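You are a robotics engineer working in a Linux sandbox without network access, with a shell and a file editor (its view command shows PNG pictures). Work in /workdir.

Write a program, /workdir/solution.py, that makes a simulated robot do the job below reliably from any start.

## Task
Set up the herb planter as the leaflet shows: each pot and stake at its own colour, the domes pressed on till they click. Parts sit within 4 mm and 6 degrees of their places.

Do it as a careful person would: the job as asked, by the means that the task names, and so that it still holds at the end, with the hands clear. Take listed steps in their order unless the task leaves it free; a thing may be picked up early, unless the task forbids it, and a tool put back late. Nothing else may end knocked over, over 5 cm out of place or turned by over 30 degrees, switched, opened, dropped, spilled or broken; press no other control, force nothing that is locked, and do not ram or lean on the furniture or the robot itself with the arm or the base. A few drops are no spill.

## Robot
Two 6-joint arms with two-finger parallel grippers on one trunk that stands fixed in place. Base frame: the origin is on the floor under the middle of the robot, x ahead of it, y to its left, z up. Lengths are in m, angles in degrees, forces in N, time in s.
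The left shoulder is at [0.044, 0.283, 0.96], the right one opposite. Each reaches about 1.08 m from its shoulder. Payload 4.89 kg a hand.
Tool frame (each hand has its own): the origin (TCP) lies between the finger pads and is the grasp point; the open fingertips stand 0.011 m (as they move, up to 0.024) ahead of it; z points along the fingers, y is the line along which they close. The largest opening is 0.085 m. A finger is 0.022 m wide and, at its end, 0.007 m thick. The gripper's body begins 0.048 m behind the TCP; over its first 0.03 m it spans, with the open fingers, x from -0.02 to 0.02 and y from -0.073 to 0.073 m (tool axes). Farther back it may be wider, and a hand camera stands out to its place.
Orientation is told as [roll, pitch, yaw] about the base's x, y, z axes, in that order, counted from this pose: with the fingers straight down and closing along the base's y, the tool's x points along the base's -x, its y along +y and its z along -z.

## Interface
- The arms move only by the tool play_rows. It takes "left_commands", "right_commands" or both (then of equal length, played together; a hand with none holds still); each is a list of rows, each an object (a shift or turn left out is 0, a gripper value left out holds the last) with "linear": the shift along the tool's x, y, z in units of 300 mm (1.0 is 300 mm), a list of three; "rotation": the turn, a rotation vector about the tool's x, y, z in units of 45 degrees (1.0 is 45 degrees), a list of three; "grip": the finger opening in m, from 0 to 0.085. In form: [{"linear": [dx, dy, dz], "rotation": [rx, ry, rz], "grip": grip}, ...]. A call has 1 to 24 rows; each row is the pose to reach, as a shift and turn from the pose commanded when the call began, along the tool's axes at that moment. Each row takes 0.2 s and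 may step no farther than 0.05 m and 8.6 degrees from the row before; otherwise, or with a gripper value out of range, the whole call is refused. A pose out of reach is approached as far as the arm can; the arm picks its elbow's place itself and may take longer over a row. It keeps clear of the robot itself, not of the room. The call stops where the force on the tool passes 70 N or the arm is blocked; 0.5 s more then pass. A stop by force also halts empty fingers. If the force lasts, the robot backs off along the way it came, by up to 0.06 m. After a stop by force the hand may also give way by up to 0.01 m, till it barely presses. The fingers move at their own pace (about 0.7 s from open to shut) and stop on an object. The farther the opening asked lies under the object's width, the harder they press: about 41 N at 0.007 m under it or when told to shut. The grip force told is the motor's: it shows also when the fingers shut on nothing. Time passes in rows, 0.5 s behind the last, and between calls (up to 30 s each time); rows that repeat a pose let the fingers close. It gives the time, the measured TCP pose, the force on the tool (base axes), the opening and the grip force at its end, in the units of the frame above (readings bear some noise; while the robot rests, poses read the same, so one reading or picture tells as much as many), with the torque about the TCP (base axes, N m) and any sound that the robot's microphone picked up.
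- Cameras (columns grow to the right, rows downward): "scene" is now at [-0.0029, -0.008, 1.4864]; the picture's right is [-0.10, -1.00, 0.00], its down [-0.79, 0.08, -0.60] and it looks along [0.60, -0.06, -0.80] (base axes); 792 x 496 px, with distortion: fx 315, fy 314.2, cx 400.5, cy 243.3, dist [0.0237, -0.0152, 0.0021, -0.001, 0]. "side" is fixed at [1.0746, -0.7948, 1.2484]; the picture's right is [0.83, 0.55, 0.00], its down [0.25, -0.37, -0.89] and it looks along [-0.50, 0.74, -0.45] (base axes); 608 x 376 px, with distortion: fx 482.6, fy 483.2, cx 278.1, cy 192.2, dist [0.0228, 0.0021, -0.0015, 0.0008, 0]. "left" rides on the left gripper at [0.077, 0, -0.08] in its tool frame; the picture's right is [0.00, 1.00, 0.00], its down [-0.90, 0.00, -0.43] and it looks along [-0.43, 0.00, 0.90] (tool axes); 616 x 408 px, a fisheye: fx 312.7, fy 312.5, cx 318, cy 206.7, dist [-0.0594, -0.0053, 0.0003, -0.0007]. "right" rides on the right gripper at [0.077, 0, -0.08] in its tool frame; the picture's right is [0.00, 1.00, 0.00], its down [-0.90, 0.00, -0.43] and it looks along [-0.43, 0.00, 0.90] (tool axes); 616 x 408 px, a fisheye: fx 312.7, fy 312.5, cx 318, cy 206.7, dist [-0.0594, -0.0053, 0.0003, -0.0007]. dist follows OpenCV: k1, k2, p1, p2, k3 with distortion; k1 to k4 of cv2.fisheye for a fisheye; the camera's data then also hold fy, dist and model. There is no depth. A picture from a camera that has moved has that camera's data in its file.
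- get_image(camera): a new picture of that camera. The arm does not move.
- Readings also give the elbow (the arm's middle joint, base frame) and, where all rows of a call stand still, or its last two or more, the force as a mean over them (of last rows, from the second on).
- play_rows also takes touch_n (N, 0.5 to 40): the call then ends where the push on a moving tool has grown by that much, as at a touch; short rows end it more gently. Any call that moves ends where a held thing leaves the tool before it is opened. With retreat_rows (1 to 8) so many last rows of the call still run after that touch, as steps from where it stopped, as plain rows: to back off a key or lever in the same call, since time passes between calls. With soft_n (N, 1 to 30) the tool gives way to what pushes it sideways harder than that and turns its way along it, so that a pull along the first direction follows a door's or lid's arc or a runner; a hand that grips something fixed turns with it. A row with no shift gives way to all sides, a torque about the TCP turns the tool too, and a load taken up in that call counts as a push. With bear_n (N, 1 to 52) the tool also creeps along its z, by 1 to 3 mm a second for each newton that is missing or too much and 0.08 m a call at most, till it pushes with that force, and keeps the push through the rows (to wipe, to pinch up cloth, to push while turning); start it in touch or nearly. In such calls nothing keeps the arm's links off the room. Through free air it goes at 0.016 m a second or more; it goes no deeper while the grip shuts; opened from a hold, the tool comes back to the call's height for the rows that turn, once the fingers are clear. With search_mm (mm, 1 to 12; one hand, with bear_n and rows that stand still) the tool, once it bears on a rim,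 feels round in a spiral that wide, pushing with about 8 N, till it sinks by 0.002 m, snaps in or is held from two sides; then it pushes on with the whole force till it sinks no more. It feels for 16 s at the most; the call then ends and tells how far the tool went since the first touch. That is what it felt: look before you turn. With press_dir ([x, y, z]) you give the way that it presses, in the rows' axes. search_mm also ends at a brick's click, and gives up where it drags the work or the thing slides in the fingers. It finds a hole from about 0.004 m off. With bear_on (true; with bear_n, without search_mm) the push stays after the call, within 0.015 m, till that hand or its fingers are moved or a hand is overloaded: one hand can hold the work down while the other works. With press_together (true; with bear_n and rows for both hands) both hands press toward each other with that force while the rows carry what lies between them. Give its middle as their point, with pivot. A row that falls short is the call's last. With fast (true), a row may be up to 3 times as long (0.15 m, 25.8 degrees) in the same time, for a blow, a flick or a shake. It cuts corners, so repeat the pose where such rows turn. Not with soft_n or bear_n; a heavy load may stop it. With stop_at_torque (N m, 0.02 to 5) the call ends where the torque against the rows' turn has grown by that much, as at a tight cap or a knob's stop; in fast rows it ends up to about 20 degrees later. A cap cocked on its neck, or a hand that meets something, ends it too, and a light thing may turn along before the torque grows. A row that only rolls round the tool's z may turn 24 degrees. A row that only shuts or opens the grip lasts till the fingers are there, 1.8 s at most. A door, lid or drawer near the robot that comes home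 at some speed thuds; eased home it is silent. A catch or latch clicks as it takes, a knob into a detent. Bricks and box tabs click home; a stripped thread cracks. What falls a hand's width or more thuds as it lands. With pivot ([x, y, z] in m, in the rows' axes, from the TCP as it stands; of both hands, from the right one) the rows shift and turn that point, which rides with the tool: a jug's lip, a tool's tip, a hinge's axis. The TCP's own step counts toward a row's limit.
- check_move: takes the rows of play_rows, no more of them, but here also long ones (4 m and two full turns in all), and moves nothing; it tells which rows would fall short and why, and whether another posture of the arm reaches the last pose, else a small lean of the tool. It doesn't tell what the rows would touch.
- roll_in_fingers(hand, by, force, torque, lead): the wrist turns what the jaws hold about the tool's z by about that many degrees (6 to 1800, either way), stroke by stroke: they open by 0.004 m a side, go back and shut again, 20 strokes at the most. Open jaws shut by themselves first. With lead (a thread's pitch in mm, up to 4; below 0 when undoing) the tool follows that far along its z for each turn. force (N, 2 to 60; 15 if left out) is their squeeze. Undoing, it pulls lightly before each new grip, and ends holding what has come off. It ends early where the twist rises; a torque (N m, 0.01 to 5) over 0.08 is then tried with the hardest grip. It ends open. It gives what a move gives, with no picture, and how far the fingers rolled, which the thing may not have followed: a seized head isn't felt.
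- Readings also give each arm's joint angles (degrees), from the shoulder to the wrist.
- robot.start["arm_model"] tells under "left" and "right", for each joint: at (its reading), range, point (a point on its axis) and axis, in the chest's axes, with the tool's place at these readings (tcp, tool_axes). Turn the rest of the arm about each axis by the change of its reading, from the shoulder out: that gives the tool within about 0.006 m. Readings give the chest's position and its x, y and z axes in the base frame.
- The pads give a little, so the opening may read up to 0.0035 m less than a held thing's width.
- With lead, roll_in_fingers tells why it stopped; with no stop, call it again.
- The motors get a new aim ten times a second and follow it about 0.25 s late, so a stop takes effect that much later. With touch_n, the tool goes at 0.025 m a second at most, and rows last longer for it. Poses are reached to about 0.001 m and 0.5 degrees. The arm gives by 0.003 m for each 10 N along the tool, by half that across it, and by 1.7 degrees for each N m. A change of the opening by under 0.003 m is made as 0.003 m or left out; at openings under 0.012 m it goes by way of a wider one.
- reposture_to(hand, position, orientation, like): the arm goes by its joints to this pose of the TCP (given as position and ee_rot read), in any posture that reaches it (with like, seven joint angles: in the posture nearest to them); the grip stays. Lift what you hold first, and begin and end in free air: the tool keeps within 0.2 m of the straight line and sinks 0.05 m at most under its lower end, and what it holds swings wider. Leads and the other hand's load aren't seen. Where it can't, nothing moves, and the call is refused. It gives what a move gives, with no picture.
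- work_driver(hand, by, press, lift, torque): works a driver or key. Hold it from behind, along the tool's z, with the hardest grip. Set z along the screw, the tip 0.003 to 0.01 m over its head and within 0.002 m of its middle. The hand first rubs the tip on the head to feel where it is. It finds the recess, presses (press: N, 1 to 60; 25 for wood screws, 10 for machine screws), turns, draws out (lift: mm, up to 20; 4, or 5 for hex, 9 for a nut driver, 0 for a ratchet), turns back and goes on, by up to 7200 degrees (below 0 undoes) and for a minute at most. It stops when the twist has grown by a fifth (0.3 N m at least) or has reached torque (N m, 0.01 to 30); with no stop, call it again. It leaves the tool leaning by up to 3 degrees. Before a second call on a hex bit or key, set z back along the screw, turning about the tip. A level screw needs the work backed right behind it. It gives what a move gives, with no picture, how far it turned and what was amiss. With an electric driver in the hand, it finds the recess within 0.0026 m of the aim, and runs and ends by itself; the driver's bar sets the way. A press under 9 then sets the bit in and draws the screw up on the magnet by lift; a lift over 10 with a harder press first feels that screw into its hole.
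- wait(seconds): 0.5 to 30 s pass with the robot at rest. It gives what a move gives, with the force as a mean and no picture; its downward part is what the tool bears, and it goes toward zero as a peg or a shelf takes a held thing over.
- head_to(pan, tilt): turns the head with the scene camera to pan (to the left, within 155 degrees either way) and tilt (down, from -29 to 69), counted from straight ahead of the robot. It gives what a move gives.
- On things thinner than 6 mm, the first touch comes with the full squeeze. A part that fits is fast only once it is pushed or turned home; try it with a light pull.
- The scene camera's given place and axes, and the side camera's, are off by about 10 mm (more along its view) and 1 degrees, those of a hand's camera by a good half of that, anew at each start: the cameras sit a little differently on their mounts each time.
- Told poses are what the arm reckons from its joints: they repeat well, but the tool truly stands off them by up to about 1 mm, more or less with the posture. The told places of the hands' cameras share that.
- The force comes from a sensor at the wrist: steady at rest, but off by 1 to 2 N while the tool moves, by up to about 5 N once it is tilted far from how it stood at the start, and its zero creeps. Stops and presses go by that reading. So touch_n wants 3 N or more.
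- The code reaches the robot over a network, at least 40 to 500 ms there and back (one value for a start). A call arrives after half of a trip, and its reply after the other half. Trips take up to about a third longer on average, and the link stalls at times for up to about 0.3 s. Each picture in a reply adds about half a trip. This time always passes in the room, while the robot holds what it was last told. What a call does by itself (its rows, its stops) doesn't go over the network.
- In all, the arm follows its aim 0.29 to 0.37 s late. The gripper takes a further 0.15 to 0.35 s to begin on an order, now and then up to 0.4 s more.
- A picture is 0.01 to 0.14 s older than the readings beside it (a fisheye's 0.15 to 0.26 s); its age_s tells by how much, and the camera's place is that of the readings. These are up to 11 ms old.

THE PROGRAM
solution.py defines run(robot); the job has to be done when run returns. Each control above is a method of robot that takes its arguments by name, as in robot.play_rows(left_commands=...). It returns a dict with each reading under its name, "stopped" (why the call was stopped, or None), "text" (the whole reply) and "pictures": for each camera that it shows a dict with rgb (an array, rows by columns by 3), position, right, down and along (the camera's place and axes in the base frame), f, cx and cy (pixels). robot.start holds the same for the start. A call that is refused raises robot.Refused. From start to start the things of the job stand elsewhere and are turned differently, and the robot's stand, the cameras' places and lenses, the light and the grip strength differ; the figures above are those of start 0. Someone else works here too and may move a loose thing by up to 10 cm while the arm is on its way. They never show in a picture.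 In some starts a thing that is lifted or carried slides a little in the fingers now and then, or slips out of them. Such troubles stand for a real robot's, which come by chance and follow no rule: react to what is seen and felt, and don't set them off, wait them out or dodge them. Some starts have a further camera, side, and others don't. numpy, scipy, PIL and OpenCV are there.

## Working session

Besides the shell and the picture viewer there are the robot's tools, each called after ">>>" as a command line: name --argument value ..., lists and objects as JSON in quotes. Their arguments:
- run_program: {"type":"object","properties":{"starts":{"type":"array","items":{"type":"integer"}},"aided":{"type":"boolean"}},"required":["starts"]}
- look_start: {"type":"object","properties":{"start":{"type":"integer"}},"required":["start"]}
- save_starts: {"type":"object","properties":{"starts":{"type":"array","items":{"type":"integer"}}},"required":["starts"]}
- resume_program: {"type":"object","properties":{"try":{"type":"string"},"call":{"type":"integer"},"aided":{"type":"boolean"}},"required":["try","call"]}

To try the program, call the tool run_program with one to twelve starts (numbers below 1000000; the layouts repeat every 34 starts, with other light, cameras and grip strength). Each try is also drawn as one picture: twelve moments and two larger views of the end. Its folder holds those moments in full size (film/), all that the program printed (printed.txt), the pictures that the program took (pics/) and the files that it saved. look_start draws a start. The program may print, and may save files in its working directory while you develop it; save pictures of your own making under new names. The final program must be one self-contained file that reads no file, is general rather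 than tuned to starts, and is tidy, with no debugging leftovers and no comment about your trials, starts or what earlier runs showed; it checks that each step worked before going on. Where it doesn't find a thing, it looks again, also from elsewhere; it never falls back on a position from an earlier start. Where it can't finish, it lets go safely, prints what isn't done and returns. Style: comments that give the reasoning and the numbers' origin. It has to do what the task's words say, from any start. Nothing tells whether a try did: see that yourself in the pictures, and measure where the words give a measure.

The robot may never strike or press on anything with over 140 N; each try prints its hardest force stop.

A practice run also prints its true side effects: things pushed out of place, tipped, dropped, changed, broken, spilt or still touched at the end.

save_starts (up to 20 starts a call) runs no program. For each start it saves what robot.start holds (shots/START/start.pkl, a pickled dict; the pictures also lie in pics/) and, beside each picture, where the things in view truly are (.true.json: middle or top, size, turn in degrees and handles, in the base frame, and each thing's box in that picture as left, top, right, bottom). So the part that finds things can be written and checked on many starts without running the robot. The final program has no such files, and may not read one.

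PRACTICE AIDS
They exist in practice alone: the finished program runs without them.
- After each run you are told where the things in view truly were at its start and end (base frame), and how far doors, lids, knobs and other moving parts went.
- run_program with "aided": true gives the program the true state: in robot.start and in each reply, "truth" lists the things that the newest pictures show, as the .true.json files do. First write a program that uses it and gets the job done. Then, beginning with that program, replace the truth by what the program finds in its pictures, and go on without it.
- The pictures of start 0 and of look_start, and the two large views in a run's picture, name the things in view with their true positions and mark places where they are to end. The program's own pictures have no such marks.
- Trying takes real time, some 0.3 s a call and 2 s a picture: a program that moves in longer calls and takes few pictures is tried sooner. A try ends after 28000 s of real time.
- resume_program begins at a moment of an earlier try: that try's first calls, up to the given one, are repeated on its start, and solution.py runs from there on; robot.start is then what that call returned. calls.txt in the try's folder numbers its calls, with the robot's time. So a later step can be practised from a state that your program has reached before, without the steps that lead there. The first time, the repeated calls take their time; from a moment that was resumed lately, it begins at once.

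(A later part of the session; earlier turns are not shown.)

>>> run_program --starts '[0,1,3,4,5,6,7,8,9,10,11,13]' --aided true

```text
start 0: the program ran to its end; ended at 1025 s after 606 calls; force stops 0; side effects: none; picture: runs/018_start0/film.png
truly, at the start (base frame, m): pot deck middle [0.539, -0.161, 0.773], turned -45.0 degrees; basil seedling pot middle [0.441, 0.054, 0.786], turned -45.0 degrees; basil stake middle [0.542, 0.209, 0.779], turned -45.0 degrees; dill seedling pot middle [0.318, 0.049, 0.786], turned -45.0 degrees; dill stake middle [0.474, 0.141, 0.779], turned -45.0 degrees; thyme seedling pot middle [0.407, 0.168, 0.786], turned -11.0 degrees; thyme stake middle [0.576, 0.243, 0.779], turned -45.0 degrees; cress seedling pot middle [0.377, -0.009, 0.786], turned -45.0 degrees; cress stake middle [0.508, 0.175, 0.779], turned -45.0 degrees; water gauge middle [0.825, -0.189, 0.795], turned -45.0 degrees; lamp mast middle [0.912, -0.205, 0.766], turned -45.0 degrees; grow lamp middle [0.744, 0.043, 0.768], turned -45.0 degrees; clear dome middle [0.777, -0.258, 0.774], turned -54.0 degrees; clear dome middle [0.769, -0.405, 0.774], turned -169.0 degrees; clear dome middle [0.813, -0.318, 0.774], turned -45.0 degrees; clear dome middle [0.699, -0.303, 0.774], turned -55.0 degrees
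truly, at the end (base frame, m): pot deck middle [0.633, -0.066, 0.821], turned -45.0 degrees; basil seedling pot middle [0.563, 0.017, 0.816], turned -60.0 degrees; basil stake middle [0.533, -0.013, 0.815], turned -45.0 degrees; dill seedling pot middle [0.608, -0.029, 0.816], turned -109.0 degrees; dill stake middle [0.565, -0.04, 0.818], turned 5.0 degrees; thyme seedling pot middle [0.671, -0.093, 0.816], turned -77.0 degrees; thyme stake middle [0.641, -0.122, 0.815], turned -46.0 degrees; cress seedling pot middle [0.715, -0.136, 0.816], turned -80.0 degrees; cress stake middle [0.686, -0.167, 0.815], turned -45.0 degrees; water gauge middle [0.712, -0.186, 0.806], turned -61.0 degrees; lamp mast middle [0.677, -0.023, 0.881], turned 135.0 degrees; grow lamp middle [0.654, -0.047, 0.967], turned -45.0 degrees; clear dome middle [0.715, -0.136, 0.846], turned -67.0 degrees; clear dome middle [0.671, -0.093, 0.845], turned -164.0 degrees; clear dome middle [0.563, 0.017, 0.845], turned 40.0 degrees; clear dome middle [0.608, -0.029, 0.845], turned -68.0 degrees
the dome for the red pot doesn't show in the fingers
the dome for the red pot isn't to be found
the yellow stake doesn't go in
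the yellow stake isn't to be found
not done: ['dome for the red pot', 'yellow stake']
real 2743s cpu 131s shots 80

start 1: the program ran to its end; ended at 719 s after 375 calls; force stops 0; side effects: none; picture: runs/018_start1/film.png
truly, at the start (base frame, m): pot deck middle [0.61, -0.09, 0.773], turned -45.0 degrees; basil seedling pot middle [0.511, 0.125, 0.786], turned -45.0 degrees; basil stake middle [0.612, 0.28, 0.779], turned -45.0 degrees; dill seedling pot middle [0.389, 0.12, 0.786], turned -45.0 degrees; dill stake middle [0.545, 0.212, 0.779], turned -45.0 degrees; thyme seedling pot middle [0.491, 0.238, 0.786], turned -44.0 degrees; thyme stake middle [0.646, 0.314, 0.779], turned -45.0 degrees; cress seedling pot middle [0.448, 0.061, 0.786], turned -45.0 degrees; cress stake middle [0.578, 0.246, 0.779], turned -45.0 degrees; water gauge middle [0.896, -0.118, 0.795], turned -45.0 degrees; lamp mast middle [0.983, -0.135, 0.766], turned -45.0 degrees; grow lamp middle [0.814, 0.114, 0.768], turned -45.0 degrees; clear dome middle [0.845, -0.172, 0.774], turned 67.0 degrees; clear dome middle [0.795, -0.34, 0.774], turned 59.0 degrees; clear dome middle [0.884, -0.248, 0.774], turned -45.0 degrees; clear dome middle [0.742, -0.269, 0.774], turned -66.0 degrees
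truly, at the end (base frame, m): pot deck middle [0.704, 0.004, 0.821], turned -45.0 degrees; basil seedling pot middle [0.633, 0.086, 0.816], turned -51.0 degrees; basil stake middle [0.605, 0.057, 0.815], turned -45.0 degrees; dill seedling pot middle [0.679, 0.041, 0.816], turned -111.0 degrees; dill stake middle [0.649, 0.013, 0.815], turned -45.0 degrees; thyme seedling pot middle [0.743, -0.022, 0.816], turned -98.0 degrees; thyme stake middle [0.713, -0.051, 0.815], turned -45.0 degrees; cress seedling pot middle [0.786, -0.066, 0.816], turned -88.0 degrees; cress stake middle [0.757, -0.096, 0.815], turned -44.0 degrees; water gauge middle [0.784, -0.115, 0.806], turned -70.0 degrees; lamp mast middle [0.747, 0.048, 0.881], turned 135.0 degrees; grow lamp middle [0.723, 0.025, 0.969], turned -45.0 degrees; clear dome middle [0.743, -0.022, 0.845], turned 72.0 degrees; clear dome middle [0.633, 0.086, 0.845], turned 63.0 degrees; clear dome middle [0.786, -0.066, 0.846], turned -61.0 degrees; clear dome middle [0.679, 0.041, 0.845], turned -81.0 degrees
the dome for the red pot doesn't show in the fingers
the dome for the red pot isn't to be found
not done: ['dome for the red pot']
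real 1831s cpu 118s shots 75

start 3: the program ran to its end; ended at 752 s after 373 calls; force stops 0; side effects: none; picture: runs/018_start3/film.png
truly, at the start (base frame, m): pot deck middle [0.575, -0.125, 0.773], turned -45.0 degrees; basil seedling pot middle [0.475, 0.107, 0.786], turned 132.0 degrees; basil stake middle [0.577, 0.245, 0.779], turned -45.0 degrees; dill seedling pot middle [0.354, 0.085, 0.786], turned -45.0 degrees; dill stake middle [0.509, 0.177, 0.779], turned -45.0 degrees; thyme seedling pot middle [0.428, 0.166, 0.786], turned -128.0 degrees; thyme stake middle [0.611, 0.278, 0.779], turned -45.0 degrees; cress seedling pot middle [0.384, 0.005, 0.786], turned -67.0 degrees; cress stake middle [0.543, 0.211, 0.779], turned -45.0 degrees; water gauge middle [0.861, -0.154, 0.795], turned -45.0 degrees; lamp mast middle [0.947, -0.17, 0.766], turned -45.0 degrees; grow lamp middle [0.779, 0.079, 0.768], turned -45.0 degrees; clear dome middle [0.79, -0.24, 0.774], turned 134.0 degrees; clear dome middle [0.774, -0.42, 0.769], turned 71.0 degrees; clear dome middle [0.85, -0.313, 0.774], turned 34.0 degrees; clear dome middle [0.726, -0.288, 0.774], turned -45.0 degrees
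truly, at the end (base frame, m): pot deck middle [0.668, -0.033, 0.821], turned -45.0 degrees; basil seedling pot middle [0.598, 0.049, 0.816], turned 128.0 degrees; basil stake middle [0.568, 0.02, 0.815], turned -45.0 degrees; dill seedling pot middle [0.642, 0.005, 0.816], turned -110.0 degrees; dill stake middle [0.613, -0.024, 0.815], turned -45.0 degrees; thyme seedling pot middle [0.706, -0.059, 0.816], turned 167.0 degrees; thyme stake middle [0.677, -0.088, 0.815], turned -45.0 degrees; cress seedling pot middle [0.751, -0.104, 0.816], turned -103.0 degrees; cress stake middle [0.721, -0.133, 0.815], turned -45.0 degrees; water gauge middle [0.748, -0.152, 0.806], turned 70.0 degrees; lamp mast middle [0.713, 0.012, 0.881], turned 135.0 degrees; grow lamp middle [0.689, -0.011, 0.967], turned -45.0 degrees; clear dome middle [0.706, -0.059, 0.845], turned 129.0 degrees; clear dome middle [0.598, 0.049, 0.845], turned 106.0 degrees; clear dome middle [0.642, 0.005, 0.845], turned 29.0 degrees; clear dome middle [0.751, -0.104, 0.845], turned -49.0 degrees
not done: []
real 1962s cpu 124s shots 72

start 4: the program ran to its end; ended at 796 s after 376 calls; force stops 0; side effects: none; picture: runs/018_start4/film.png
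truly, at the start (base frame, m): pot deck middle [0.575, -0.125, 0.773], turned -45.0 degrees; basil seedling pot middle [0.489, 0.076, 0.786], turned 40.0 degrees; basil stake middle [0.577, 0.245, 0.779], turned -45.0 degrees; dill seedling pot middle [0.383, 0.126, 0.786], turned 66.0 degrees; dill stake middle [0.509, 0.177, 0.779], turned -45.0 degrees; thyme seedling pot middle [0.446, 0.206, 0.786], turned -74.0 degrees; thyme stake middle [0.611, 0.278, 0.779], turned -45.0 degrees; cress seedling pot middle [0.412, 0.026, 0.786], turned -45.0 degrees; cress stake middle [0.543, 0.211, 0.779], turned -45.0 degrees; water gauge middle [0.861, -0.154, 0.795], turned -45.0 degrees; lamp mast middle [0.947, -0.17, 0.766], turned -45.0 degrees; grow lamp middle [0.73, 0.154, 0.768], turned -42.0 degrees; clear dome middle [0.794, -0.202, 0.774], turned -65.0 degrees; clear dome middle [0.784, -0.369, 0.774], turned -89.0 degrees; clear dome middle [0.83, -0.29, 0.774], turned 71.0 degrees; clear dome middle [0.715, -0.272, 0.774], turned 81.0 degrees
truly, at the end (base frame, m): pot deck middle [0.67, -0.032, 0.821], turned -45.0 degrees; basil seedling pot middle [0.599, 0.051, 0.816], turned 53.0 degrees; basil stake middle [0.57, 0.021, 0.815], turned -45.0 degrees; dill seedling pot middle [0.644, 0.007, 0.816], turned -1.0 degrees; dill stake middle [0.615, -0.023, 0.815], turned -45.0 degrees; thyme seedling pot middle [0.708, -0.058, 0.816], turned -140.0 degrees; thyme stake middle [0.678, -0.087, 0.815], turned -44.0 degrees; cress seedling pot middle [0.753, -0.103, 0.816], turned -79.0 degrees; cress stake middle [0.722, -0.131, 0.815], turned -45.0 degrees; water gauge middle [0.75, -0.152, 0.806], turned 70.0 degrees; lamp mast middle [0.713, 0.012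, 0.881], turned 135.0 degrees; grow lamp middle [0.689, -0.012, 0.967], turned -45.0 degrees; clear dome middle [0.708, -0.058, 0.845], turned -41.0 degrees; clear dome middle [0.644, 0.007, 0.845], turned 17.0 degrees; clear dome middle [0.753, -0.103, 0.845], turned 55.0 degrees; clear dome middle [0.599, 0.051, 0.845], turned 163.0 degrees
not done: []
real 2127s cpu 121s shots 72

start 5: the program ran to its end; ended at 923 s after 555 calls; force stops 0; side effects: none; picture: runs/018_start5/film.png
truly, at the start (base frame, m): pot deck middle [0.575, -0.125, 0.773], turned -45.0 degrees; basil seedling pot middle [0.508, 0.113, 0.786], turned -138.0 degrees; basil stake middle [0.577, 0.245, 0.779], turned -45.0 degrees; dill seedling pot middle [0.354, 0.085, 0.786], turned -45.0 degrees; dill stake middle [0.509, 0.177, 0.779], turned -45.0 degrees; thyme seedling pot middle [0.415, 0.177, 0.786], turned -131.0 degrees; thyme stake middle [0.611, 0.278, 0.779], turned -45.0 degrees; cress seedling pot middle [0.385, 0.013, 0.786], turned 138.0 degrees; cress stake middle [0.543, 0.211, 0.779], turned -45.0 degrees; water gauge middle [0.861, -0.154, 0.795], turned -45.0 degrees; lamp mast middle [0.947, -0.17, 0.766], turned -45.0 degrees; grow lamp middle [0.779, 0.079, 0.768], turned -45.0 degrees; clear dome middle [0.806, -0.193, 0.774], turned 130.0 degrees; clear dome middle [0.78, -0.426, 0.769], turned -2.0 degrees; clear dome middle [0.836, -0.36, 0.772], turned 108.0 degrees; clear dome middle [0.737, -0.287, 0.774], turned -94.0 degrees
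truly, at the end (base frame, m): pot deck middle [0.669, -0.031, 0.821], turned -45.0 degrees; basil seedling pot middle [0.409, 0.116, 0.776], turned 110.0 degrees; basil stake middle [0.569, 0.022, 0.815], turned -44.0 degrees; dill seedling pot middle [0.642, 0.006, 0.816], turned -116.0 degrees; dill stake middle [0.614, -0.023, 0.815], turned -44.0 degrees; thyme seedling pot middle [0.707, -0.057, 0.816], turned 163.0 degrees; thyme stake middle [0.677, -0.087, 0.815], turned -45.0 degrees; cress seedling pot middle [0.751, -0.102, 0.816], turned 104.0 degrees; cress stake middle [0.721, -0.131, 0.815], turned -44.0 degrees; water gauge middle [0.748, -0.152, 0.806], turned 69.0 degrees; lamp mast middle [0.787, 0.083, 0.803], turned 128.0 degrees; grow lamp middle [0.779, 0.079, 0.768], turned -45.0 degrees; clear dome middle [0.707, -0.057, 0.845], turned 148.0 degrees; clear dome middle [0.78, -0.426, 0.769], turned -2.0 degrees; clear dome middle [0.642, 0.006, 0.845], turned 125.0 degrees; clear dome middle [0.751, -0.102, 0.845], turned -108.0 degrees
the part slipped out of the fingers
the green pot isn't to be found
the mast doesn't go in
no grasp reaches the mast
not done: ['green pot', 'dome for the green pot', 'mast', 'lamp']
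real 2342s cpu 125s shots 73

start 6: the program ran to its end; ended at 890 s after 385 calls; force stops 0; side effects: garden pot0 is still touched; garden dome3 is still touched; picture: runs/018_start6/film.png
truly, at the start (base frame, m): pot deck middle [0.575, -0.125, 0.773], turned -45.0 degrees; basil seedling pot middle [0.48, 0.073, 0.786], turned 59.0 degrees; basil stake middle [0.577, 0.245, 0.779], turned -45.0 degrees; dill seedling pot middle [0.371, 0.102, 0.786], turned -139.0 degrees; dill stake middle [0.509, 0.177, 0.779], turned -45.0 degrees; thyme seedling pot middle [0.422, 0.187, 0.786], turned 108.0 degrees; thyme stake middle [0.611, 0.279, 0.779], turned -45.0 degrees; cress seedling pot middle [0.412, 0.026, 0.786], turned -45.0 degrees; cress stake middle [0.543, 0.211, 0.779], turned -45.0 degrees; water gauge middle [0.861, -0.153, 0.795], turned -45.0 degrees; lamp mast middle [0.948, -0.17, 0.766], turned -45.0 degrees; grow lamp middle [0.779, 0.079, 0.768], turned -45.0 degrees; clear dome middle [0.79, -0.224, 0.774], turned -45.0 degrees; clear dome middle [0.786, -0.396, 0.771], turned -31.0 degrees; clear dome middle [0.849, -0.283, 0.774], turned -45.0 degrees; clear dome middle [0.715, -0.317, 0.774], turned -77.0 degrees
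truly, at the end (base frame, m): pot deck middle [0.67, -0.031, 0.821], turned -45.0 degrees; basil seedling pot middle [0.041, 0.206, 0.822], turned 162.0 degrees; basil stake middle [0.57, 0.023, 0.815], turned -45.0 degrees; dill seedling pot middle [0.643, 0.007, 0.816], turned 154.0 degrees; dill stake middle [0.614, -0.022, 0.815], turned -45.0 degrees; thyme seedling pot middle [0.708, -0.058, 0.816], turned 34.0 degrees; thyme stake middle [0.678, -0.086, 0.815], turned -45.0 degrees; cress seedling pot middle [0.752, -0.101, 0.816], turned -89.0 degrees; cress stake middle [0.723, -0.131, 0.815], turned -45.0 degrees; water gauge middle [0.749, -0.15, 0.806], turned 59.0 degrees; lamp mast middle [0.713, 0.012, 0.881], turned 135.0 degrees; grow lamp middle [0.69, -0.011, 0.967], turned -45.0 degrees; clear dome middle [0.643, 0.007, 0.845], turned -48.0 degrees; clear dome middle [0.708, -0.058, 0.845], turned -20.0 degrees; clear dome middle [0.752, -0.101, 0.845], turned -59.0 degrees; clear dome middle [0.032, 0.179, 0.822], turned -18.0 degrees
not done: []
real 2317s cpu 128s shots 73

start 7: the program ran to its end; ended at 945 s after 598 calls; force stops 0; side effects: none; picture: runs/018_start7/film.png
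truly, at the start (base frame, m): pot deck middle [0.575, -0.125, 0.773], turned -45.0 degrees; basil seedling pot middle [0.487, 0.105, 0.786], turned -96.0 degrees; basil stake middle [0.577, 0.245, 0.779], turned -45.0 degrees; dill seedling pot middle [0.381, 0.128, 0.786], turned 179.0 degrees; dill stake middle [0.509, 0.177, 0.779], turned -45.0 degrees; thyme seedling pot middle [0.446, 0.205, 0.786], turned -137.0 degrees; thyme stake middle [0.611, 0.278, 0.779], turned -45.0 degrees; cress seedling pot middle [0.427, 0.018, 0.786], turned -49.0 degrees; cress stake middle [0.543, 0.211, 0.779], turned -45.0 degrees; water gauge middle [0.861, -0.154, 0.795], turned -45.0 degrees; lamp mast middle [0.947, -0.17, 0.766], turned -45.0 degrees; grow lamp middle [0.779, 0.079, 0.768], turned -45.0 degrees; clear dome middle [0.79, -0.224, 0.774], turned -45.0 degrees; clear dome middle [0.795, -0.414, 0.769], turned 38.0 degrees; clear dome middle [0.867, -0.329, 0.772], turned -124.0 degrees; clear dome middle [0.726, -0.288, 0.774], turned -45.0 degrees
truly, at the end (base frame, m): pot deck middle [0.669, -0.032, 0.821], turned -45.0 degrees; basil seedling pot middle [0.599, 0.05, 0.816], turned -99.0 degrees; basil stake middle [0.588, 0.009, 0.818], turned -94.0 degrees; dill seedling pot middle [0.643, 0.006, 0.816], turned 113.0 degrees; dill stake middle [0.614, -0.024, 0.815], turned -46.0 degrees; thyme seedling pot middle [0.707, -0.058, 0.816], turned 158.0 degrees; thyme stake middle [0.677, -0.087, 0.815], turned -45.0 degrees; cress seedling pot middle [0.751, -0.102, 0.816], turned -83.0 degrees; cress stake middle [0.722, -0.132, 0.815], turned -45.0 degrees; water gauge middle [0.749, -0.151, 0.806], turned 60.0 degrees; lamp mast middle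 [0.712, 0.012, 0.881], turned 135.0 degrees; grow lamp middle [0.689, -0.011, 0.967], turned -45.0 degrees; clear dome middle [0.707, -0.058, 0.845], turned -40.0 degrees; clear dome middle [0.599, 0.05, 0.845], turned 54.0 degrees; clear dome middle [0.643, 0.006, 0.845], turned -128.0 degrees; clear dome middle [0.751, -0.102, 0.845], turned -62.0 degrees
the green stake doesn't go in
the green stake isn't to be found
not done: ['green stake']
real 2614s cpu 127s shots 77

start 8: the program ran to its end; ended at 987 s after 591 calls; force stops 0; side effects: none; picture: runs/018_start8/film.png
truly, at the start (base frame, m): pot deck middle [0.575, -0.125, 0.773], turned -45.0 degrees; basil seedling pot middle [0.476, 0.09, 0.786], turned -45.0 degrees; basil stake middle [0.577, 0.245, 0.779], turned -45.0 degrees; dill seedling pot middle [0.354, 0.085, 0.786], turned -45.0 degrees; dill stake middle [0.509, 0.177, 0.779], turned -45.0 degrees; thyme seedling pot middle [0.408, 0.135, 0.786], turned 31.0 degrees; thyme stake middle [0.611, 0.278, 0.779], turned -45.0 degrees; cress seedling pot middle [0.444, 0.025, 0.786], turned 54.0 degrees; cress stake middle [0.543, 0.211, 0.779], turned -45.0 degrees; water gauge middle [0.861, -0.154, 0.795], turned -45.0 degrees; lamp mast middle [0.947, -0.17, 0.766], turned -45.0 degrees; grow lamp middle [0.779, 0.079, 0.768], turned -45.0 degrees; clear dome middle [0.79, -0.224, 0.774], turned -45.0 degrees; clear dome middle [0.844, -0.402, 0.763], turned -63.0 degrees; clear dome middle [0.856, -0.295, 0.774], turned -65.0 degrees; clear dome middle [0.742, -0.27, 0.774], turned -45.0 degrees
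truly, at the end (base frame, m): pot deck middle [0.669, -0.032, 0.821], turned -45.0 degrees; basil seedling pot middle [0.598, 0.049, 0.816], turned -50.0 degrees; basil stake middle [0.57, 0.022, 0.815], turned -45.0 degrees; dill seedling pot middle [0.644, 0.006, 0.816], turned -110.0 degrees; dill stake middle [0.613, -0.02, 0.839], turned -55.0 degrees; thyme seedling pot middle [0.708, -0.059, 0.816], turned -34.0 degrees; thyme stake middle [0.677, -0.087, 0.815], turned -45.0 degrees; cress seedling pot middle [0.752, -0.102, 0.816], turned 9.0 degrees; cress stake middle [0.722, -0.132, 0.815], turned -45.0 degrees; water gauge middle [0.748, -0.152, 0.806], turned 61.0 degrees; lamp mast middle [0.712, 0.012, 0.881], turned 135.0 degrees; grow lamp middle [0.689, -0.011, 0.967], turned -45.0 degrees; clear dome middle [0.598, 0.049, 0.845], turned -70.0 degrees; clear dome middle [0.752, -0.102, 0.845], turned -66.0 degrees; clear dome middle [0.644, 0.006, 0.845], turned -69.0 degrees; clear dome middle [0.708, -0.059, 0.845], turned -49.0 degrees
the yellow stake doesn't go in
the yellow stake isn't to be found
not done: ['yellow stake']
real 2593s cpu 122s shots 77

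start 9: the program ran to its end; ended at 334 s after 158 calls; force stops 0; side effects: none; picture: runs/018_start9/film.png
truly, at the start (base frame, m): pot deck middle [0.595, 0.218, 0.773], turned 0.0 degrees; basil seedling pot middle [0.369, 0.308, 0.786], turned -66.0 degrees; basil stake middle [0.335, 0.481, 0.779], turned 0.0 degrees; dill seedling pot middle [0.279, 0.213, 0.786], turned 114.0 degrees; dill stake middle [0.335, 0.385, 0.779], turned 0.0 degrees; thyme seedling pot middle [0.269, 0.305, 0.786], turned -123.0 degrees; thyme stake middle [0.335, 0.529, 0.779], turned 0.0 degrees; cress seedling pot middle [0.369, 0.181, 0.786], turned -4.0 degrees; cress stake middle [0.335, 0.433, 0.779], turned 0.0 degrees; water gauge middle [0.817, 0.4, 0.795], turned 0.0 degrees; lamp mast middle [0.89, 0.45, 0.766], turned 0.0 degrees; grow lamp middle [0.608, 0.51, 0.768], turned -178.0 degrees; clear dome middle [0.817, 0.3, 0.774], turned 0.0 degrees; clear dome middle [0.962, 0.165, 0.769], turned 59.0 degrees; clear dome middle [0.9, 0.3, 0.774], turned 0.0 degrees; clear dome middle [0.83, 0.222, 0.774], turned 107.0 degrees
truly, at the end (base frame, m): pot deck middle [0.595, 0.218, 0.773], turned 0.0 degrees; basil seedling pot middle [0.369, 0.308, 0.786], turned -66.0 degrees; basil stake middle [0.335, 0.481, 0.779], turned 0.0 degrees; dill seedling pot middle [0.279, 0.213, 0.786], turned 114.0 degrees; dill stake middle [0.335, 0.385, 0.779], turned 0.0 degrees; thyme seedling pot middle [0.269, 0.305, 0.786], turned -123.0 degrees; thyme stake middle [0.335, 0.529, 0.779], turned 0.0 degrees; cress seedling pot middle [0.369, 0.181, 0.786], turned -4.0 degrees; cress stake middle [0.335, 0.433, 0.779], turned 0.0 degrees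; water gauge middle [0.817, 0.4, 0.795], turned 0.0 degrees; lamp mast middle [0.89, 0.45, 0.766], turned 0.0 degrees; grow lamp middle [0.608, 0.51, 0.768], turned -178.0 degrees; clear dome middle [0.817, 0.3, 0.774], turned 0.0 degrees; clear dome middle [0.962, 0.165, 0.769], turned 59.0 degrees; clear dome middle [0.9, 0.3, 0.774], turned 0.0 degrees; clear dome middle [0.83, 0.222, 0.774], turned 107.0 degrees
no grasp reaches the deck
the left arm was held up
the left arm was held up
the left arm was held up
the left arm was held up
not done: ['deck', 'green pot', 'yellow pot', 'purple pot', 'red pot', 'dome for the green pot', 'dome for the yellow pot', 'dome for the purple pot', 'dome for the red pot', 'green stake', 'yellow stake', 'purple stake', 'red stake', 'gauge', 'mast', 'lamp']
real 961s cpu 111s shots 40

start 10: the program ran to its end; ended at 906 s after 394 calls; force stops 0; side effects: none; picture: runs/018_start10/film.png
truly, at the start (base frame, m): pot deck middle [0.575, -0.125, 0.773], turned -45.0 degrees; basil seedling pot middle [0.494, 0.088, 0.786], turned -59.0 degrees; basil stake middle [0.577, 0.245, 0.779], turned -45.0 degrees; dill seedling pot middle [0.354, 0.085, 0.786], turned -45.0 degrees; dill stake middle [0.509, 0.177, 0.779], turned -45.0 degrees; thyme seedling pot middle [0.428, 0.187, 0.786], turned -26.0 degrees; thyme stake middle [0.611, 0.279, 0.779], turned -45.0 degrees; cress seedling pot middle [0.384, -0.002, 0.786], turned -97.0 degrees; cress stake middle [0.543, 0.211, 0.779], turned -45.0 degrees; water gauge middle [0.861, -0.153, 0.795], turned -45.0 degrees; lamp mast middle [0.948, -0.17, 0.766], turned -45.0 degrees; grow lamp middle [0.779, 0.079, 0.768], turned -45.0 degrees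; clear dome middle [0.824, -0.211, 0.774], turned -137.0 degrees; clear dome middle [0.844, -0.405, 0.763], turned 11.0 degrees; clear dome middle [0.867, -0.308, 0.774], turned -107.0 degrees; clear dome middle [0.687, -0.301, 0.774], turned 43.0 degrees
truly, at the end (base frame, m): pot deck middle [0.668, -0.031, 0.821], turned -45.0 degrees; basil seedling pot middle [0.597, 0.051, 0.816], turned -23.0 degrees; basil stake middle [0.568, 0.021, 0.815], turned -45.0 degrees; dill seedling pot middle [0.642, 0.006, 0.816], turned -109.0 degrees; dill stake middle [0.613, -0.023, 0.815], turned -45.0 degrees; thyme seedling pot middle [0.705, -0.058, 0.816], turned -92.0 degrees; thyme stake middle [0.676, -0.086, 0.815], turned -45.0 degrees; cress seedling pot middle [0.751, -0.101, 0.816], turned -133.0 degrees; cress stake middle [0.721, -0.131, 0.815], turned -45.0 degrees; water gauge middle [0.749, -0.151, 0.806], turned -71.0 degrees; lamp mast middle [0.713, 0.012, 0.881], turned 135.0 degrees; grow lamp middle [0.689, -0.012, 0.967], turned -45.0 degrees; clear dome middle [0.751, -0.1, 0.846], turned -131.0 degrees; clear dome middle [0.705, -0.058, 0.846], turned 14.0 degrees; clear dome middle [0.641, 0.006, 0.846], turned -128.0 degrees; clear dome middle [0.597, 0.051, 0.845], turned 87.0 degrees
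the dome for the yellow pot doesn't show in the fingers
the dome for the yellow pot isn't to be found
the dome for the purple pot doesn't show in the fingers
the dome for the purple pot isn't to be found
the dome for the red pot doesn't show in the fingers
the dome for the red pot isn't to be found
not done: ['dome for the yellow pot', 'dome for the purple pot', 'dome for the red pot']
real 2105s cpu 131s shots 81

start 11: the program ran to its end; ended at 790 s after 404 calls; force stops 0; side effects: none; picture: runs/018_start11/film.png
truly, at the start (base frame, m): pot deck middle [0.61, -0.09, 0.773], turned -45.0 degrees; basil seedling pot middle [0.511, 0.125, 0.786], turned -45.0 degrees; basil stake middle [0.612, 0.28, 0.779], turned -45.0 degrees; dill seedling pot middle [0.369, 0.124, 0.786], turned -157.0 degrees; dill stake middle [0.545, 0.212, 0.779], turned -45.0 degrees; thyme seedling pot middle [0.479, 0.194, 0.786], turned -51.0 degrees; thyme stake middle [0.646, 0.314, 0.779], turned -45.0 degrees; cress seedling pot middle [0.448, 0.061, 0.786], turned -45.0 degrees; cress stake middle [0.578, 0.246, 0.779], turned -45.0 degrees; water gauge middle [0.896, -0.118, 0.795], turned -45.0 degrees; lamp mast middle [0.983, -0.135, 0.766], turned -45.0 degrees; grow lamp middle [0.805, 0.129, 0.768], turned 141.0 degrees; clear dome middle [0.825, -0.189, 0.774], turned -45.0 degrees; clear dome middle [0.782, -0.36, 0.772], turned -8.0 degrees; clear dome middle [0.909, -0.267, 0.774], turned 40.0 degrees; clear dome middle [0.762, -0.253, 0.774], turned -45.0 degrees
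truly, at the end (base frame, m): pot deck middle [0.704, 0.004, 0.821], turned -45.0 degrees; basil seedling pot middle [0.633, 0.086, 0.816], turned -51.0 degrees; basil stake middle [0.604, 0.058, 0.815], turned -45.0 degrees; dill seedling pot middle [0.678, 0.042, 0.816], turned 138.0 degrees; dill stake middle [0.649, 0.013, 0.815], turned -45.0 degrees; thyme seedling pot middle [0.742, -0.022, 0.816], turned -108.0 degrees; thyme stake middle [0.712, -0.051, 0.815], turned -46.0 degrees; cress seedling pot middle [0.786, -0.066, 0.816], turned -90.0 degrees; cress stake middle [0.756, -0.095, 0.815], turned -45.0 degrees; water gauge middle [0.783, -0.116, 0.806], turned -69.0 degrees; lamp mast middle [0.748, 0.047, 0.881], turned 135.0 degrees; grow lamp middle [0.725, 0.024, 0.967], turned -45.0 degrees; clear dome middle [0.771, -0.171, 0.777], turned 46.0 degrees; clear dome middle [0.678, 0.042, 0.846], turned -10.0 degrees; clear dome middle [0.633, 0.086, 0.845], turned 84.0 degrees; clear dome middle [0.742, -0.022, 0.845], turned -53.0 degrees
the dome for the yellow pot doesn't show in the fingers
the dome for the yellow pot isn't to be found
the dome for the red pot doesn't show in the fingers
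the dome for the red pot isn't to be found
not done: ['dome for the yellow pot', 'dome for the red pot']
real 2005s cpu 125s shots 78

start 13: the program ran to its end; ended at 753 s after 403 calls; force stops 0; side effects: none; picture: runs/018_start13/film.png
truly, at the start (base frame, m): pot deck middle [0.595, 0.268, 0.773], turned 0.0 degrees; basil seedling pot middle [0.361, 0.315, 0.786], turned -118.0 degrees; basil stake middle [0.335, 0.531, 0.779], turned 0.0 degrees; dill seedling pot middle [0.269, 0.281, 0.786], turned -22.0 degrees; dill stake middle [0.335, 0.435, 0.779], turned 0.0 degrees; thyme seedling pot middle [0.269, 0.412, 0.786], turned 104.0 degrees; thyme stake middle [0.335, 0.579, 0.779], turned 0.0 degrees; cress seedling pot middle [0.375, 0.23, 0.786], turned -131.0 degrees; cress stake middle [0.335, 0.483, 0.779], turned 0.0 degrees; water gauge middle [0.817, 0.45, 0.795], turned 0.0 degrees; lamp mast middle [0.89, 0.5, 0.766], turned 0.0 degrees; grow lamp middle [0.595, 0.556, 0.768], turned 0.0 degrees; clear dome middle [0.817, 0.35, 0.774], turned 0.0 degrees; clear dome middle [0.957, 0.266, 0.769], turned -101.0 degrees; clear dome middle [0.91, 0.358, 0.774], turned 91.0 degrees; clear dome middle [0.83, 0.219, 0.774], turned 173.0 degrees
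truly, at the end (base frame, m): pot deck middle [0.596, 0.401, 0.821], turned 0.0 degrees; basil seedling pot middle [0.487, 0.409, 0.816], turned -100.0 degrees; basil stake middle [0.487, 0.368, 0.815], turned 1.0 degrees; dill seedling pot middle [0.551, 0.408, 0.816], turned 1.0 degrees; dill stake middle [0.55, 0.368, 0.815], turned -1.0 degrees; thyme seedling pot middle [0.641, 0.409, 0.816], turned 114.0 degrees; thyme stake middle [0.641, 0.368, 0.815], turned 0.0 degrees; cress seedling pot middle [0.704, 0.409, 0.816], turned -107.0 degrees; cress stake middle [0.704, 0.368, 0.815], turned 0.0 degrees; water gauge middle [0.736, 0.373, 0.806], turned -19.0 degrees; lamp mast middle [0.596, 0.462, 0.881], turned -180.0 degrees; grow lamp middle [0.596, 0.429, 0.967], turned 0.0 degrees; clear dome middle [0.641, 0.409, 0.845], turned 22.0 degrees; clear dome middle [0.551, 0.408, 0.845], turned -75.0 degrees; clear dome middle [0.487, 0.409, 0.845], turned 128.0 degrees; clear dome middle [0.704, 0.409, 0.845], turned -166.0 degrees
not done: []
real 1919s cpu 121s shots 78
```

```bash
cd /workdir; grep -v "candidate\| found \| base \|hover2" runs/018_start6/log.txt | cut -c1-185 | sed -n '3,200p' | grep -v "peck .* pot " | awk 'NR>22' | head -105
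```

```text
[128 302s p31] held yellow pot [-44.2 141.5 830.3] t0.4 y30.1 q0.61 [61] slide[-0.0  0.0 -0.2][-0.1 -0.0  0.0] q0.61/0.62 ERR[-1.1 -0.3  1.3] t1 y200
[136 319s p31] MOVED dill seedling pot [-43.0 142.0 864.0] -> [-43.0 141.0 816.0] t0 y200
[136 319s p32] check yellow pot [-44.5 140.1 782.7] t0.9 y30.1 q0.70 [69] off[-0.3 -0.7  1.9][-0.4  0.6  0.1] ERR[-1.2 -0.1  1.7] t0 y200
[136 319s p32] plan purple pot cost 0.8 right [-328.8  114.0  815.2] r[-2.0 -0.0 97.0] -> [ 45.9 141.1 844.9] r[-0.0  0.0 30.0]
[139 326s p33] hover purple pot [-327.8  113.5  751.4] t0.9 y46.8 q0.65 [64]  ERR[-0.2  0.2  0.4] t0 y153
[143 336s p33] gripped purple pot [-328.2  113.5  816.1] r[-1.0 -0.0 97.0] F [ 0.1  0.4 -0.6] op 43.3 []
[146 343s p33] MOVED thyme seedling pot [-328.0  114.0  786.0] -> [ 47.0 142.0 865.0] t1 y87
[146 343s p34] held purple pot [ 46.4 142.1 831.2] t0.1 y30.3 q0.53 [52] slide[-0.0  0.0 -0.3][-0.1 -0.1  0.0] q0.53/0.54 ERR[-0.5 -0.2  1.2] t1 y87
[154 360s p34] MOVED thyme seedling pot [ 47.0 142.0 865.0] -> [ 47.0 141.0 816.0] t0 y87
[154 360s p35] check purple pot [ 45.2 140.0 782.3] t1.1 y30.3 q0.67 [66] off[-0.5 -0.6  1.6][-0.4  0.9  0.2] ERR[-1.1 -0.6  1.3] t0 y87
[154 360s p35] plan red pot cost 0.5 right [-221.8   -7.2  815.8] r[-1.0  1.0 86.0] -> [108.7 140.8 844.7] r[-0.0  0.0 40.0]
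[157 365s p36] hover red pot [-221.8   -8.2  752.2] t0.4 y45.6 q0.75 [74]  ERR[-0.2 -0.5  1.2] t0 y-0
[161 375s p36] gripped red pot [-221.7   -7.5  815.9] r[-0.0  0.0 85.0] F [ 0.2  0.6 -1.0] op 44.1 []
[164 382s p36] MOVED cress seedling pot [-222.0   -7.0  786.0] -> [109.0 141.0 865.0] t1 y-45
[164 382s p37] held red pot [108.5 140.7 831.6] t0.2 y40.0 q0.63 [62] slide[-0.1  0.1 -0.3][-0.0  0.1  0.0] q0.63/0.63 ERR[-0.7 -0.0  1.6] t1 y-45
[170 394s p37] MOVED cress seedling pot [109.0 141.0 865.0] -> [110.0 141.0 816.0] t0 y-45
[170 394s p38] check red pot [108.0 140.9 782.4] t1.2 y40.0 q0.68 [68] off[-1.0  0.1  1.6][-0.5  0.9 -0.0] ERR[-1.3 -0.1  1.4] t0 y-45
[170 394s p38] plan dome for the green pot cost 1.0 right [235.7 -37.6 786.4] r[-1.0 -0.0 47.0] -> [-107.0  140.8  858.0] r[-0.0  0.0 50.0]
[173 402s p39] hover dome for the green pot [234.9 -37.9 752.2] t0.2 y46.3 q0.59 [58]  ERR[-0.3 -0.9  1.7] t0 y-32
[177 411s p39] gripped dome for the green pot [235.5 -36.4 787.6] r[-0.0  0.0 46.0] F [ 1.0  0.3 -0.5] op 49.9 []
[180 418s p39] MOVED clear dome [235.0 -37.0 774.0] -> [-107.0  140.0  887.0] t0 y-28
[180 418s p40] held dome for the green pot [-107.6  139.3  863.8] t0.8 y50.2 q0.18 [17] slide[0.7 0.1 0.4][ 0.0  0.5 -0.0] q0.18/0.19 ERR[-0.1 -0.4  0.3] t0 y-28
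[186 429s p40] MOVED clear dome [-107.0  140.0  887.0] -> [-106.0  141.0  846.0] t0 y-28
[186 429s p41] check dome for the green pot [-106.6  141.1  823.1] t0.8 y49.6 q0.64 [63] off[0.4 0.1 1.1][ 0.6 -0.7  0.1] ERR[-1.0 -0.4  0.6] t0 y-28
[189 436s p41] pressed dome for the green pot [-106.9  140.8  893.2] r[-0.0  0.0 60.0] F [ 1.4  0.9 -0.6] op 0.0 [] 4
[190 439s p41] TEXT ['heard: snap']
[190 439s p41] pressed dome for the green pot [-107.1  141.5  891.9] r[ 0.0 -0.0 60.0] F [-4.6 -4.4 30.0] op 0.0 ['heard: snap'] 30
[191 441s p41] plan dome for the yellow pot cost 1.3 right [222.4  81.6 786.6] r[-0.0  0.0 32.0] -> [-44.0 140.7 858.1] r[-0.0  0.0 30.0]
[194 448s p42] hover dome for the yellow pot [222.0  81.3 752.4] t0.3 y42.3 q0.66 [66]  ERR[-0.9 -0.6  1.9] t0 y-0
[198 458s p42] gripped dome for the yellow pot [222.2  81.4 787.9] r[-0.0 -0.0 32.0] F [ 1.2 -0.4  1.5] op 49.9 ['heard: snap']
[201 464s p42] MOVED clear dome [-106.0  141.0  846.0] -> [-43.0 141.0 888.0] t1 y-2
[201 464s p42] MOVED clear dome [223.0  82.0 774.0] -> [-107.0  142.0  845.0] t0 y-28
[201 464s p43] held dome for the yellow pot [-44.0 140.8 865.1] t0.8 y29.6 q0.16 [16] slide[ 0.0  0.1 -0.1][-0.0  0.2 -0.0] q0.16/0.21 ERR[-0.8  0.5  0.6] t1 y-2
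[207 475s p43] MOVED clear dome [-43.0 141.0 888.0] -> [-44.0 141.0 846.0] t0 y-2
[207 475s p44] check dome for the yellow pot [-45.0 140.2 823.6] t0.4 y29.8 q0.60 [60] off[-0.8 -0.9  1.5][-0.0  0.3 -0.2] ERR[-1.2 -0.9  1.1] t0 y-2
[210 482s p44] pressed dome for the yellow pot [-44.8 140.3 893.3] r[-0.0  0.0 30.0] F [ 1.1 -0.5 -0.7] op 0.0 [] 4
[211 485s p44] TEXT ['heard: snap']
[211 485s p44] pressed dome for the yellow pot [-44.5 141.1 891.7] r[ 0.0 -0.0 30.0] F [-2.4 -1.9 30.5] op 0.0 ['heard: snap'] 30
[212 487s p44] plan dome for the purple pot cost 1.8 right [343.8 -44.4 784.8] r[ 9.0 13.0 27.0] -> [ 45.8 141.3 858.0] r[-0.0  0.0 40.0]
[215 494s p45] hover dome for the purple pot [333.1 -39.4 752.4] t21.4 y47.7 q0.53 [53]  ERR[-0.5 -0.4  3.3] t23 y14
[215 494s p45] plan dome for the purple pot cost 2.1 right [345.2 -44.9 784.3] r[14.0 17.0 26.0] -> [ 45.8 141.3 858.0] r[-0.0  0.0 40.0]
[218 502s p46] hover dome for the purple pot [333.2 -39.4 752.1] t22.0 y48.0 q0.57 [56]  ERR[-0.2 -0.4  2.9] t23 y14
[222 511s p46] gripped dome for the purple pot [345.1 -45.2 786.2] r[15.0 17.0 27.0] F [ 0.4  0.4 -1.0] op 49.9 ['heard: snap']
[225 518s p46] MOVED clear dome [-44.0 141.0 846.0] -> [ 46.0 142.0 885.0] t1 y26
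[225 518s p47] held dome for the purple pot [ 44.7 140.4 862.9] t0.0 y39.9 q0.22 [22] slide[1.3 0.0 1.1][-0.1 -0.4  0.0] q0.13/0.22 ERR[-1.4 -1.2  1.4] t1 y26
[227 524s p47] TEXT ['heard: thud']
[228 526s p47] TEXT ['heard: thud']
[232 532s p47] MOVED basil seedling pot [-107.0  142.0  816.0] -> [-612.0 -141.0  822.0] t90 y207
[232 532s p47] MOVED clear dome [-107.0  142.0  845.0] -> [-44.0 142.0 845.0] t0 y-3
[232 532s p47] MOVED clear dome [ 46.0 142.0 885.0] -> [ 48.0 142.0 846.0] t0 y26
[232 532s p47] MOVED clear dome [341.0 -43.0 771.0] -> [-599.0 -167.0  822.0] t90 y27
[232 532s p48] check dome for the purple pot [ 47.3 141.9 824.0] t1.7 y40.5 q0.61 [60] off[1.7 0.2 2.2][ 0.6 -1.7  0.5] ERR[-0.9  0.1  1.5] t0 y26
[235 539s p48] pressed dome for the purple pot [ 46.3 141.5 893.1] r[ 0.0  0.0 46.0] F [ 0.4 -0.2 -0.5] op 0.0 ['heard: thud', 'heard: thud'] 4
[236 542s p48] TEXT ['heard: snap']
[236 542s p48] pressed dome for the purple pot [ 46.3 141.8 891.7] r[ 0.0 -0.0 46.0] F [-5.7 -3.1 28.9] op 0.0 ['heard: thud', 'heard: thud', 'heard: snap'] 30
[237 544s p48] plan dome for the red pot cost 0.8 right [305.8  81.4 786.9] r[ 0.0 -0.0 44.0] -> [108.6 141.8 857.9] r[-0.0  0.0 30.0]
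[240 550s p49] hover dome for the red pot [305.2  81.0 752.4] t0.5 y44.5 q0.58 [57]  ERR[-1.1 -0.7  1.9] t0 y-0
[244 561s p49] gripped dome for the red pot [305.4  81.5 787.9] r[-0.0 -1.0 44.0] F [ 0.9  0.7 -1.9] op 49.9 ['heard: thud', 'heard: thud', 'heard: snap']
[247 566s p49] MOVED clear dome [ 48.0 142.0 846.0] -> [109.0 141.0 887.0] t1 y-14
[247 566s p50] held dome for the red pot [108.6 140.9 864.4] t0.3 y30.0 q0.23 [22] slide[0.3 0.0 0.1][-0.1  0.1 -0.0] q0.23/0.24 ERR[-0.4  0.2  0.9] t1 y-14
[252 576s p50] MOVED clear dome [109.0 141.0 887.0] -> [ 47.0 142.0 845.0] t0 y26
[252 576s p50] MOVED clear dome [306.0  82.0 774.0] -> [109.0 142.0 846.0] t0 y-14
[252 576s p51] check dome for the red pot [108.8 141.4 823.7] t0.9 y30.1 q0.59 [58] off[-0.0 -0.1  1.8][ 0.5 -0.9  0.1] ERR[-0.7 -1.0  1.2] t0 y-14
[255 583s p51] pressed dome for the red pot [107.7 141.2 893.2] r[ 0.0 -0.0 30.0] F [1.2 0.5 0.1] op 0.0 [] 4
[256 586s p51] TEXT ['heard: snap']
[256 586s p51] pressed dome for the red pot [108.1 141.6 891.8] r[ 1.0 -0.0 30.0] F [-3.5 -0.1 29.2] op 0.0 ['heard: snap'] 30
[257 588s p51] plan green stake cost 5.1 right [-259.4  258.7  815.9] r[ 12.0 -12.0  89.0] -> [-107.2   96.0  851.9] r[ 12.0 -12.0  89.0]
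[260 594s p52] hover green stake [-259.0  263.8  750.7] t0.1 y0.1 q0.70 [70]  ERR[ 0.0 -0.3 -0.3] t0 y-0
[264 603s p52] gripped green stake [-258.8  258.9  815.8] r[ 12.0 -12.0  89.0] F [ 1.3  0.9 -0.1] op 30.0 ['heard: snap']
[267 610s p52] MOVED basil stake [-259.0  264.0  779.0] -> [-107.0  100.0  858.0] t1 y-0
[267 610s p53] held green stake [-107.7  100.2  829.6] t0.6 y-0.1 q0.32 [32] slide[0.2 0.2 0.2][-0.1  0.2  0.1] q0.32/0.36 ERR[-0.2  0.1 -0.4] t1 y-0
[270 616s p53] peck green stake [0.0 0.0] [-0.5 -0.2 29.0] F [ 1.2  0.5 -0.1] op 30.0 []
[270 616s p53] pinned green stake [-107.8   99.4  830.6] t2.5 y-0.1 q0.34 [34] high -1.0 ERR[-0.3  0.3 13.6] t1 y-0
[274 624s p53] peck green stake [0.0 0.0] [-0.4  0.1  0.1] F [ 1.1 -0.1 -0.6] op 30.0 []
[277 628s p53] MOVED basil stake [-107.0  100.0  858.0] -> [-107.0  100.0  815.0] t0 y-0
[277 628s p54] check green stake [-107.7  100.2  787.0] t0.1 y-0.1 q0.65 [64] off[-0.3 -0.1 -0.2][ 0.2 -0.0 -0.3] ERR[-0.3 -0.1 -0.0] t0 y-0
[277 628s p54] plan yellow stake cost 5.8 right [-260.0  162.8  816.2] r[ 11.0 -11.0  89.0] -> [-44.3  96.0 851.9] r[ 12.0 -12.0  90.0]
[280 634s p55] hover yellow stake [-259.2  167.5  751.1] t0.5 y-0.2 q0.80 [80]  ERR[ 0.0 -0.2  0.1] t0 y-0
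[284 644s p55] gripped yellow stake [-259.5  163.4  815.9] r[ 12.0 -11.0  89.0] F [ 0.1 -0.3 -1.2] op 30.0 []
[287 651s p55] MOVED dill stake [-259.0  168.0  779.0] -> [-44.0 101.0 858.0] t0 y-0
[287 651s p56] held yellow stake [-44.9 100.3 829.8] t0.3 y0.1 q0.49 [48] slide[-0.1  0.2 -0.1][-0.1 -0.0  0.1] q0.49/0.44 ERR[-0.5 -0.5 -0.2] t0 y-0
[290 656s p56] peck yellow stake [0.0 0.0] [-0.7  0.3 29.7] F [ 0.3  0.4 -0.4] op 30.0 []
[294 665s p56] peck yellow stake [ 0.2 -0.1] [-0.5 -0.1 -0.2] F [1.2 0.6 0.3] op 30.0 []
[297 670s p56] MOVED dill stake [-44.0 101.0 858.0] -> [-44.0 101.0 815.0] t0 y-0
[297 670s p57] check yellow stake [-44.5 100.3 786.9] t0.5 y0.2 q0.76 [75] off[-0.9 -0.1 -0.2][-0.2  0.2  0.1] ERR[ 0.1 -0.4 -0.1] t0 y-0
[297 670s p57] plan purple stake cost 5.2 right [-259.4  306.6  816.6] r[ 12.0 -12.0  90.0] -> [ 46.5  96.1 851.7] r[ 12.0 -12.0  90.0]
[300 676s p58] hover purple stake [-259.0  311.1  751.5] t0.3 y0.4 q0.67 [66]  ERR[-0.1 -0.9  0.5] t0 y-0
[304 685s p58] gripped purple stake [-258.5  307.6  816.5] r[ 12.0 -11.0  90.0] F [ 1.0  0.8 -0.2] op 30.0 []
[307 694s p58] MOVED thyme stake [-259.0  312.0  779.0] -> [ 45.0 100.0 859.0] t1 y-0
[307 694s p59] held purple stake [ 45.2 100.4 831.3] t0.3 y0.1 q0.26 [26] slide[-0.2  0.1 -0.2][-0.0  0.1  0.0] q0.26/0.29 ERR[-0.2  0.5  0.3] t1 y-0
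[310 702s p59] peck purple stake [0.0 0.0] [-0.8  0.8  0.6] F [ 1.2  0.7 -0.1] op 30.0 []
[313 706s p59] MOVED thyme stake [ 45.0 100.0 859.0] -> [ 46.0 101.0 815.0] t0 y-0
[313 706s p60] check purple stake [ 44.8 100.5 787.1] t0.6 y-0.1 q0.58 [58] off[-1.0 -0.0  0.3][ 0.6  0.2 -0.2] ERR[-1.0 -0.4  0.1] t0 y-0
[313 706s p60] plan red stake cost 4.1 right [-259.6  215.4  814.1] r[-0.0  0.0 90.0] -> [109.0 100.8 849.5] r[-0.0  0.0 90.0]
[316 712s p61] hover red stake [-259.1  215.6  750.9] t0.2 y0.1 q0.76 [76]  ERR[ 0.0 -0.4 -0.1] t0 y-0
[320 722s p61] gripped red stake [-259.8  215.4  813.6] r[-0.0 -0.0 89.0] F [ 0.9 -0.5 -0.7] op 30.0 []
[323 730s p61] MOVED cress stake [-259.0  216.0  779.0] -> [110.0 103.0 857.0] t0 y1
[323 730s p62] held red stake [109.6 102.7 828.6] t0.1 y0.4 q0.46 [45] slide[-0.4  0.2 -0.2][-0.0 -0.5 -0.0] q0.46/0.48 ERR[-0.1 -0.6 -0.4] t0 y1
[326 738s p62] peck red stake [0.0 0.0] [ 0.5 -0.3 -0.6] F [1.5 0.6 0.0] op 30.0 []
[329 743s p62] MOVED cress stake [110.0 103.0 857.0] -> [110.0 100.0 815.0] t0 y-0
[329 743s p63] check red stake [109.0 100.2 786.3] t0.5 y-0.1 q0.82 [81] off[ 0.2 -0.0 -0.6][-0.3 -0.2 -0.0] ERR[-0.8 -0.1 -0.7] t0 y-0
[329 743s p63] plan gauge cost 10.3 right [222.7 181.6 848.1] r[ 0.0 -0.0 57.0] -> [141.9 105.4 860.3] r[  0.0   0.0 160.0]
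[332 752s p64] hover gauge [222.9 181.8 749.6] t0.1 y46.7 q0.67 [66]  ERR[-0.2 -0.4 -0.9] t0 y-0
[336 761s p64] gripped gauge [222.8 181.8 848.5] r[ 0.0 -0.0 57.0] F [ 0.8  0.2 -1.2] op 13.7 []
[340 771s p64] MOVED water gauge [223.0 182.0 795.0] -> [142.0 106.0 875.0] t0 y103
```

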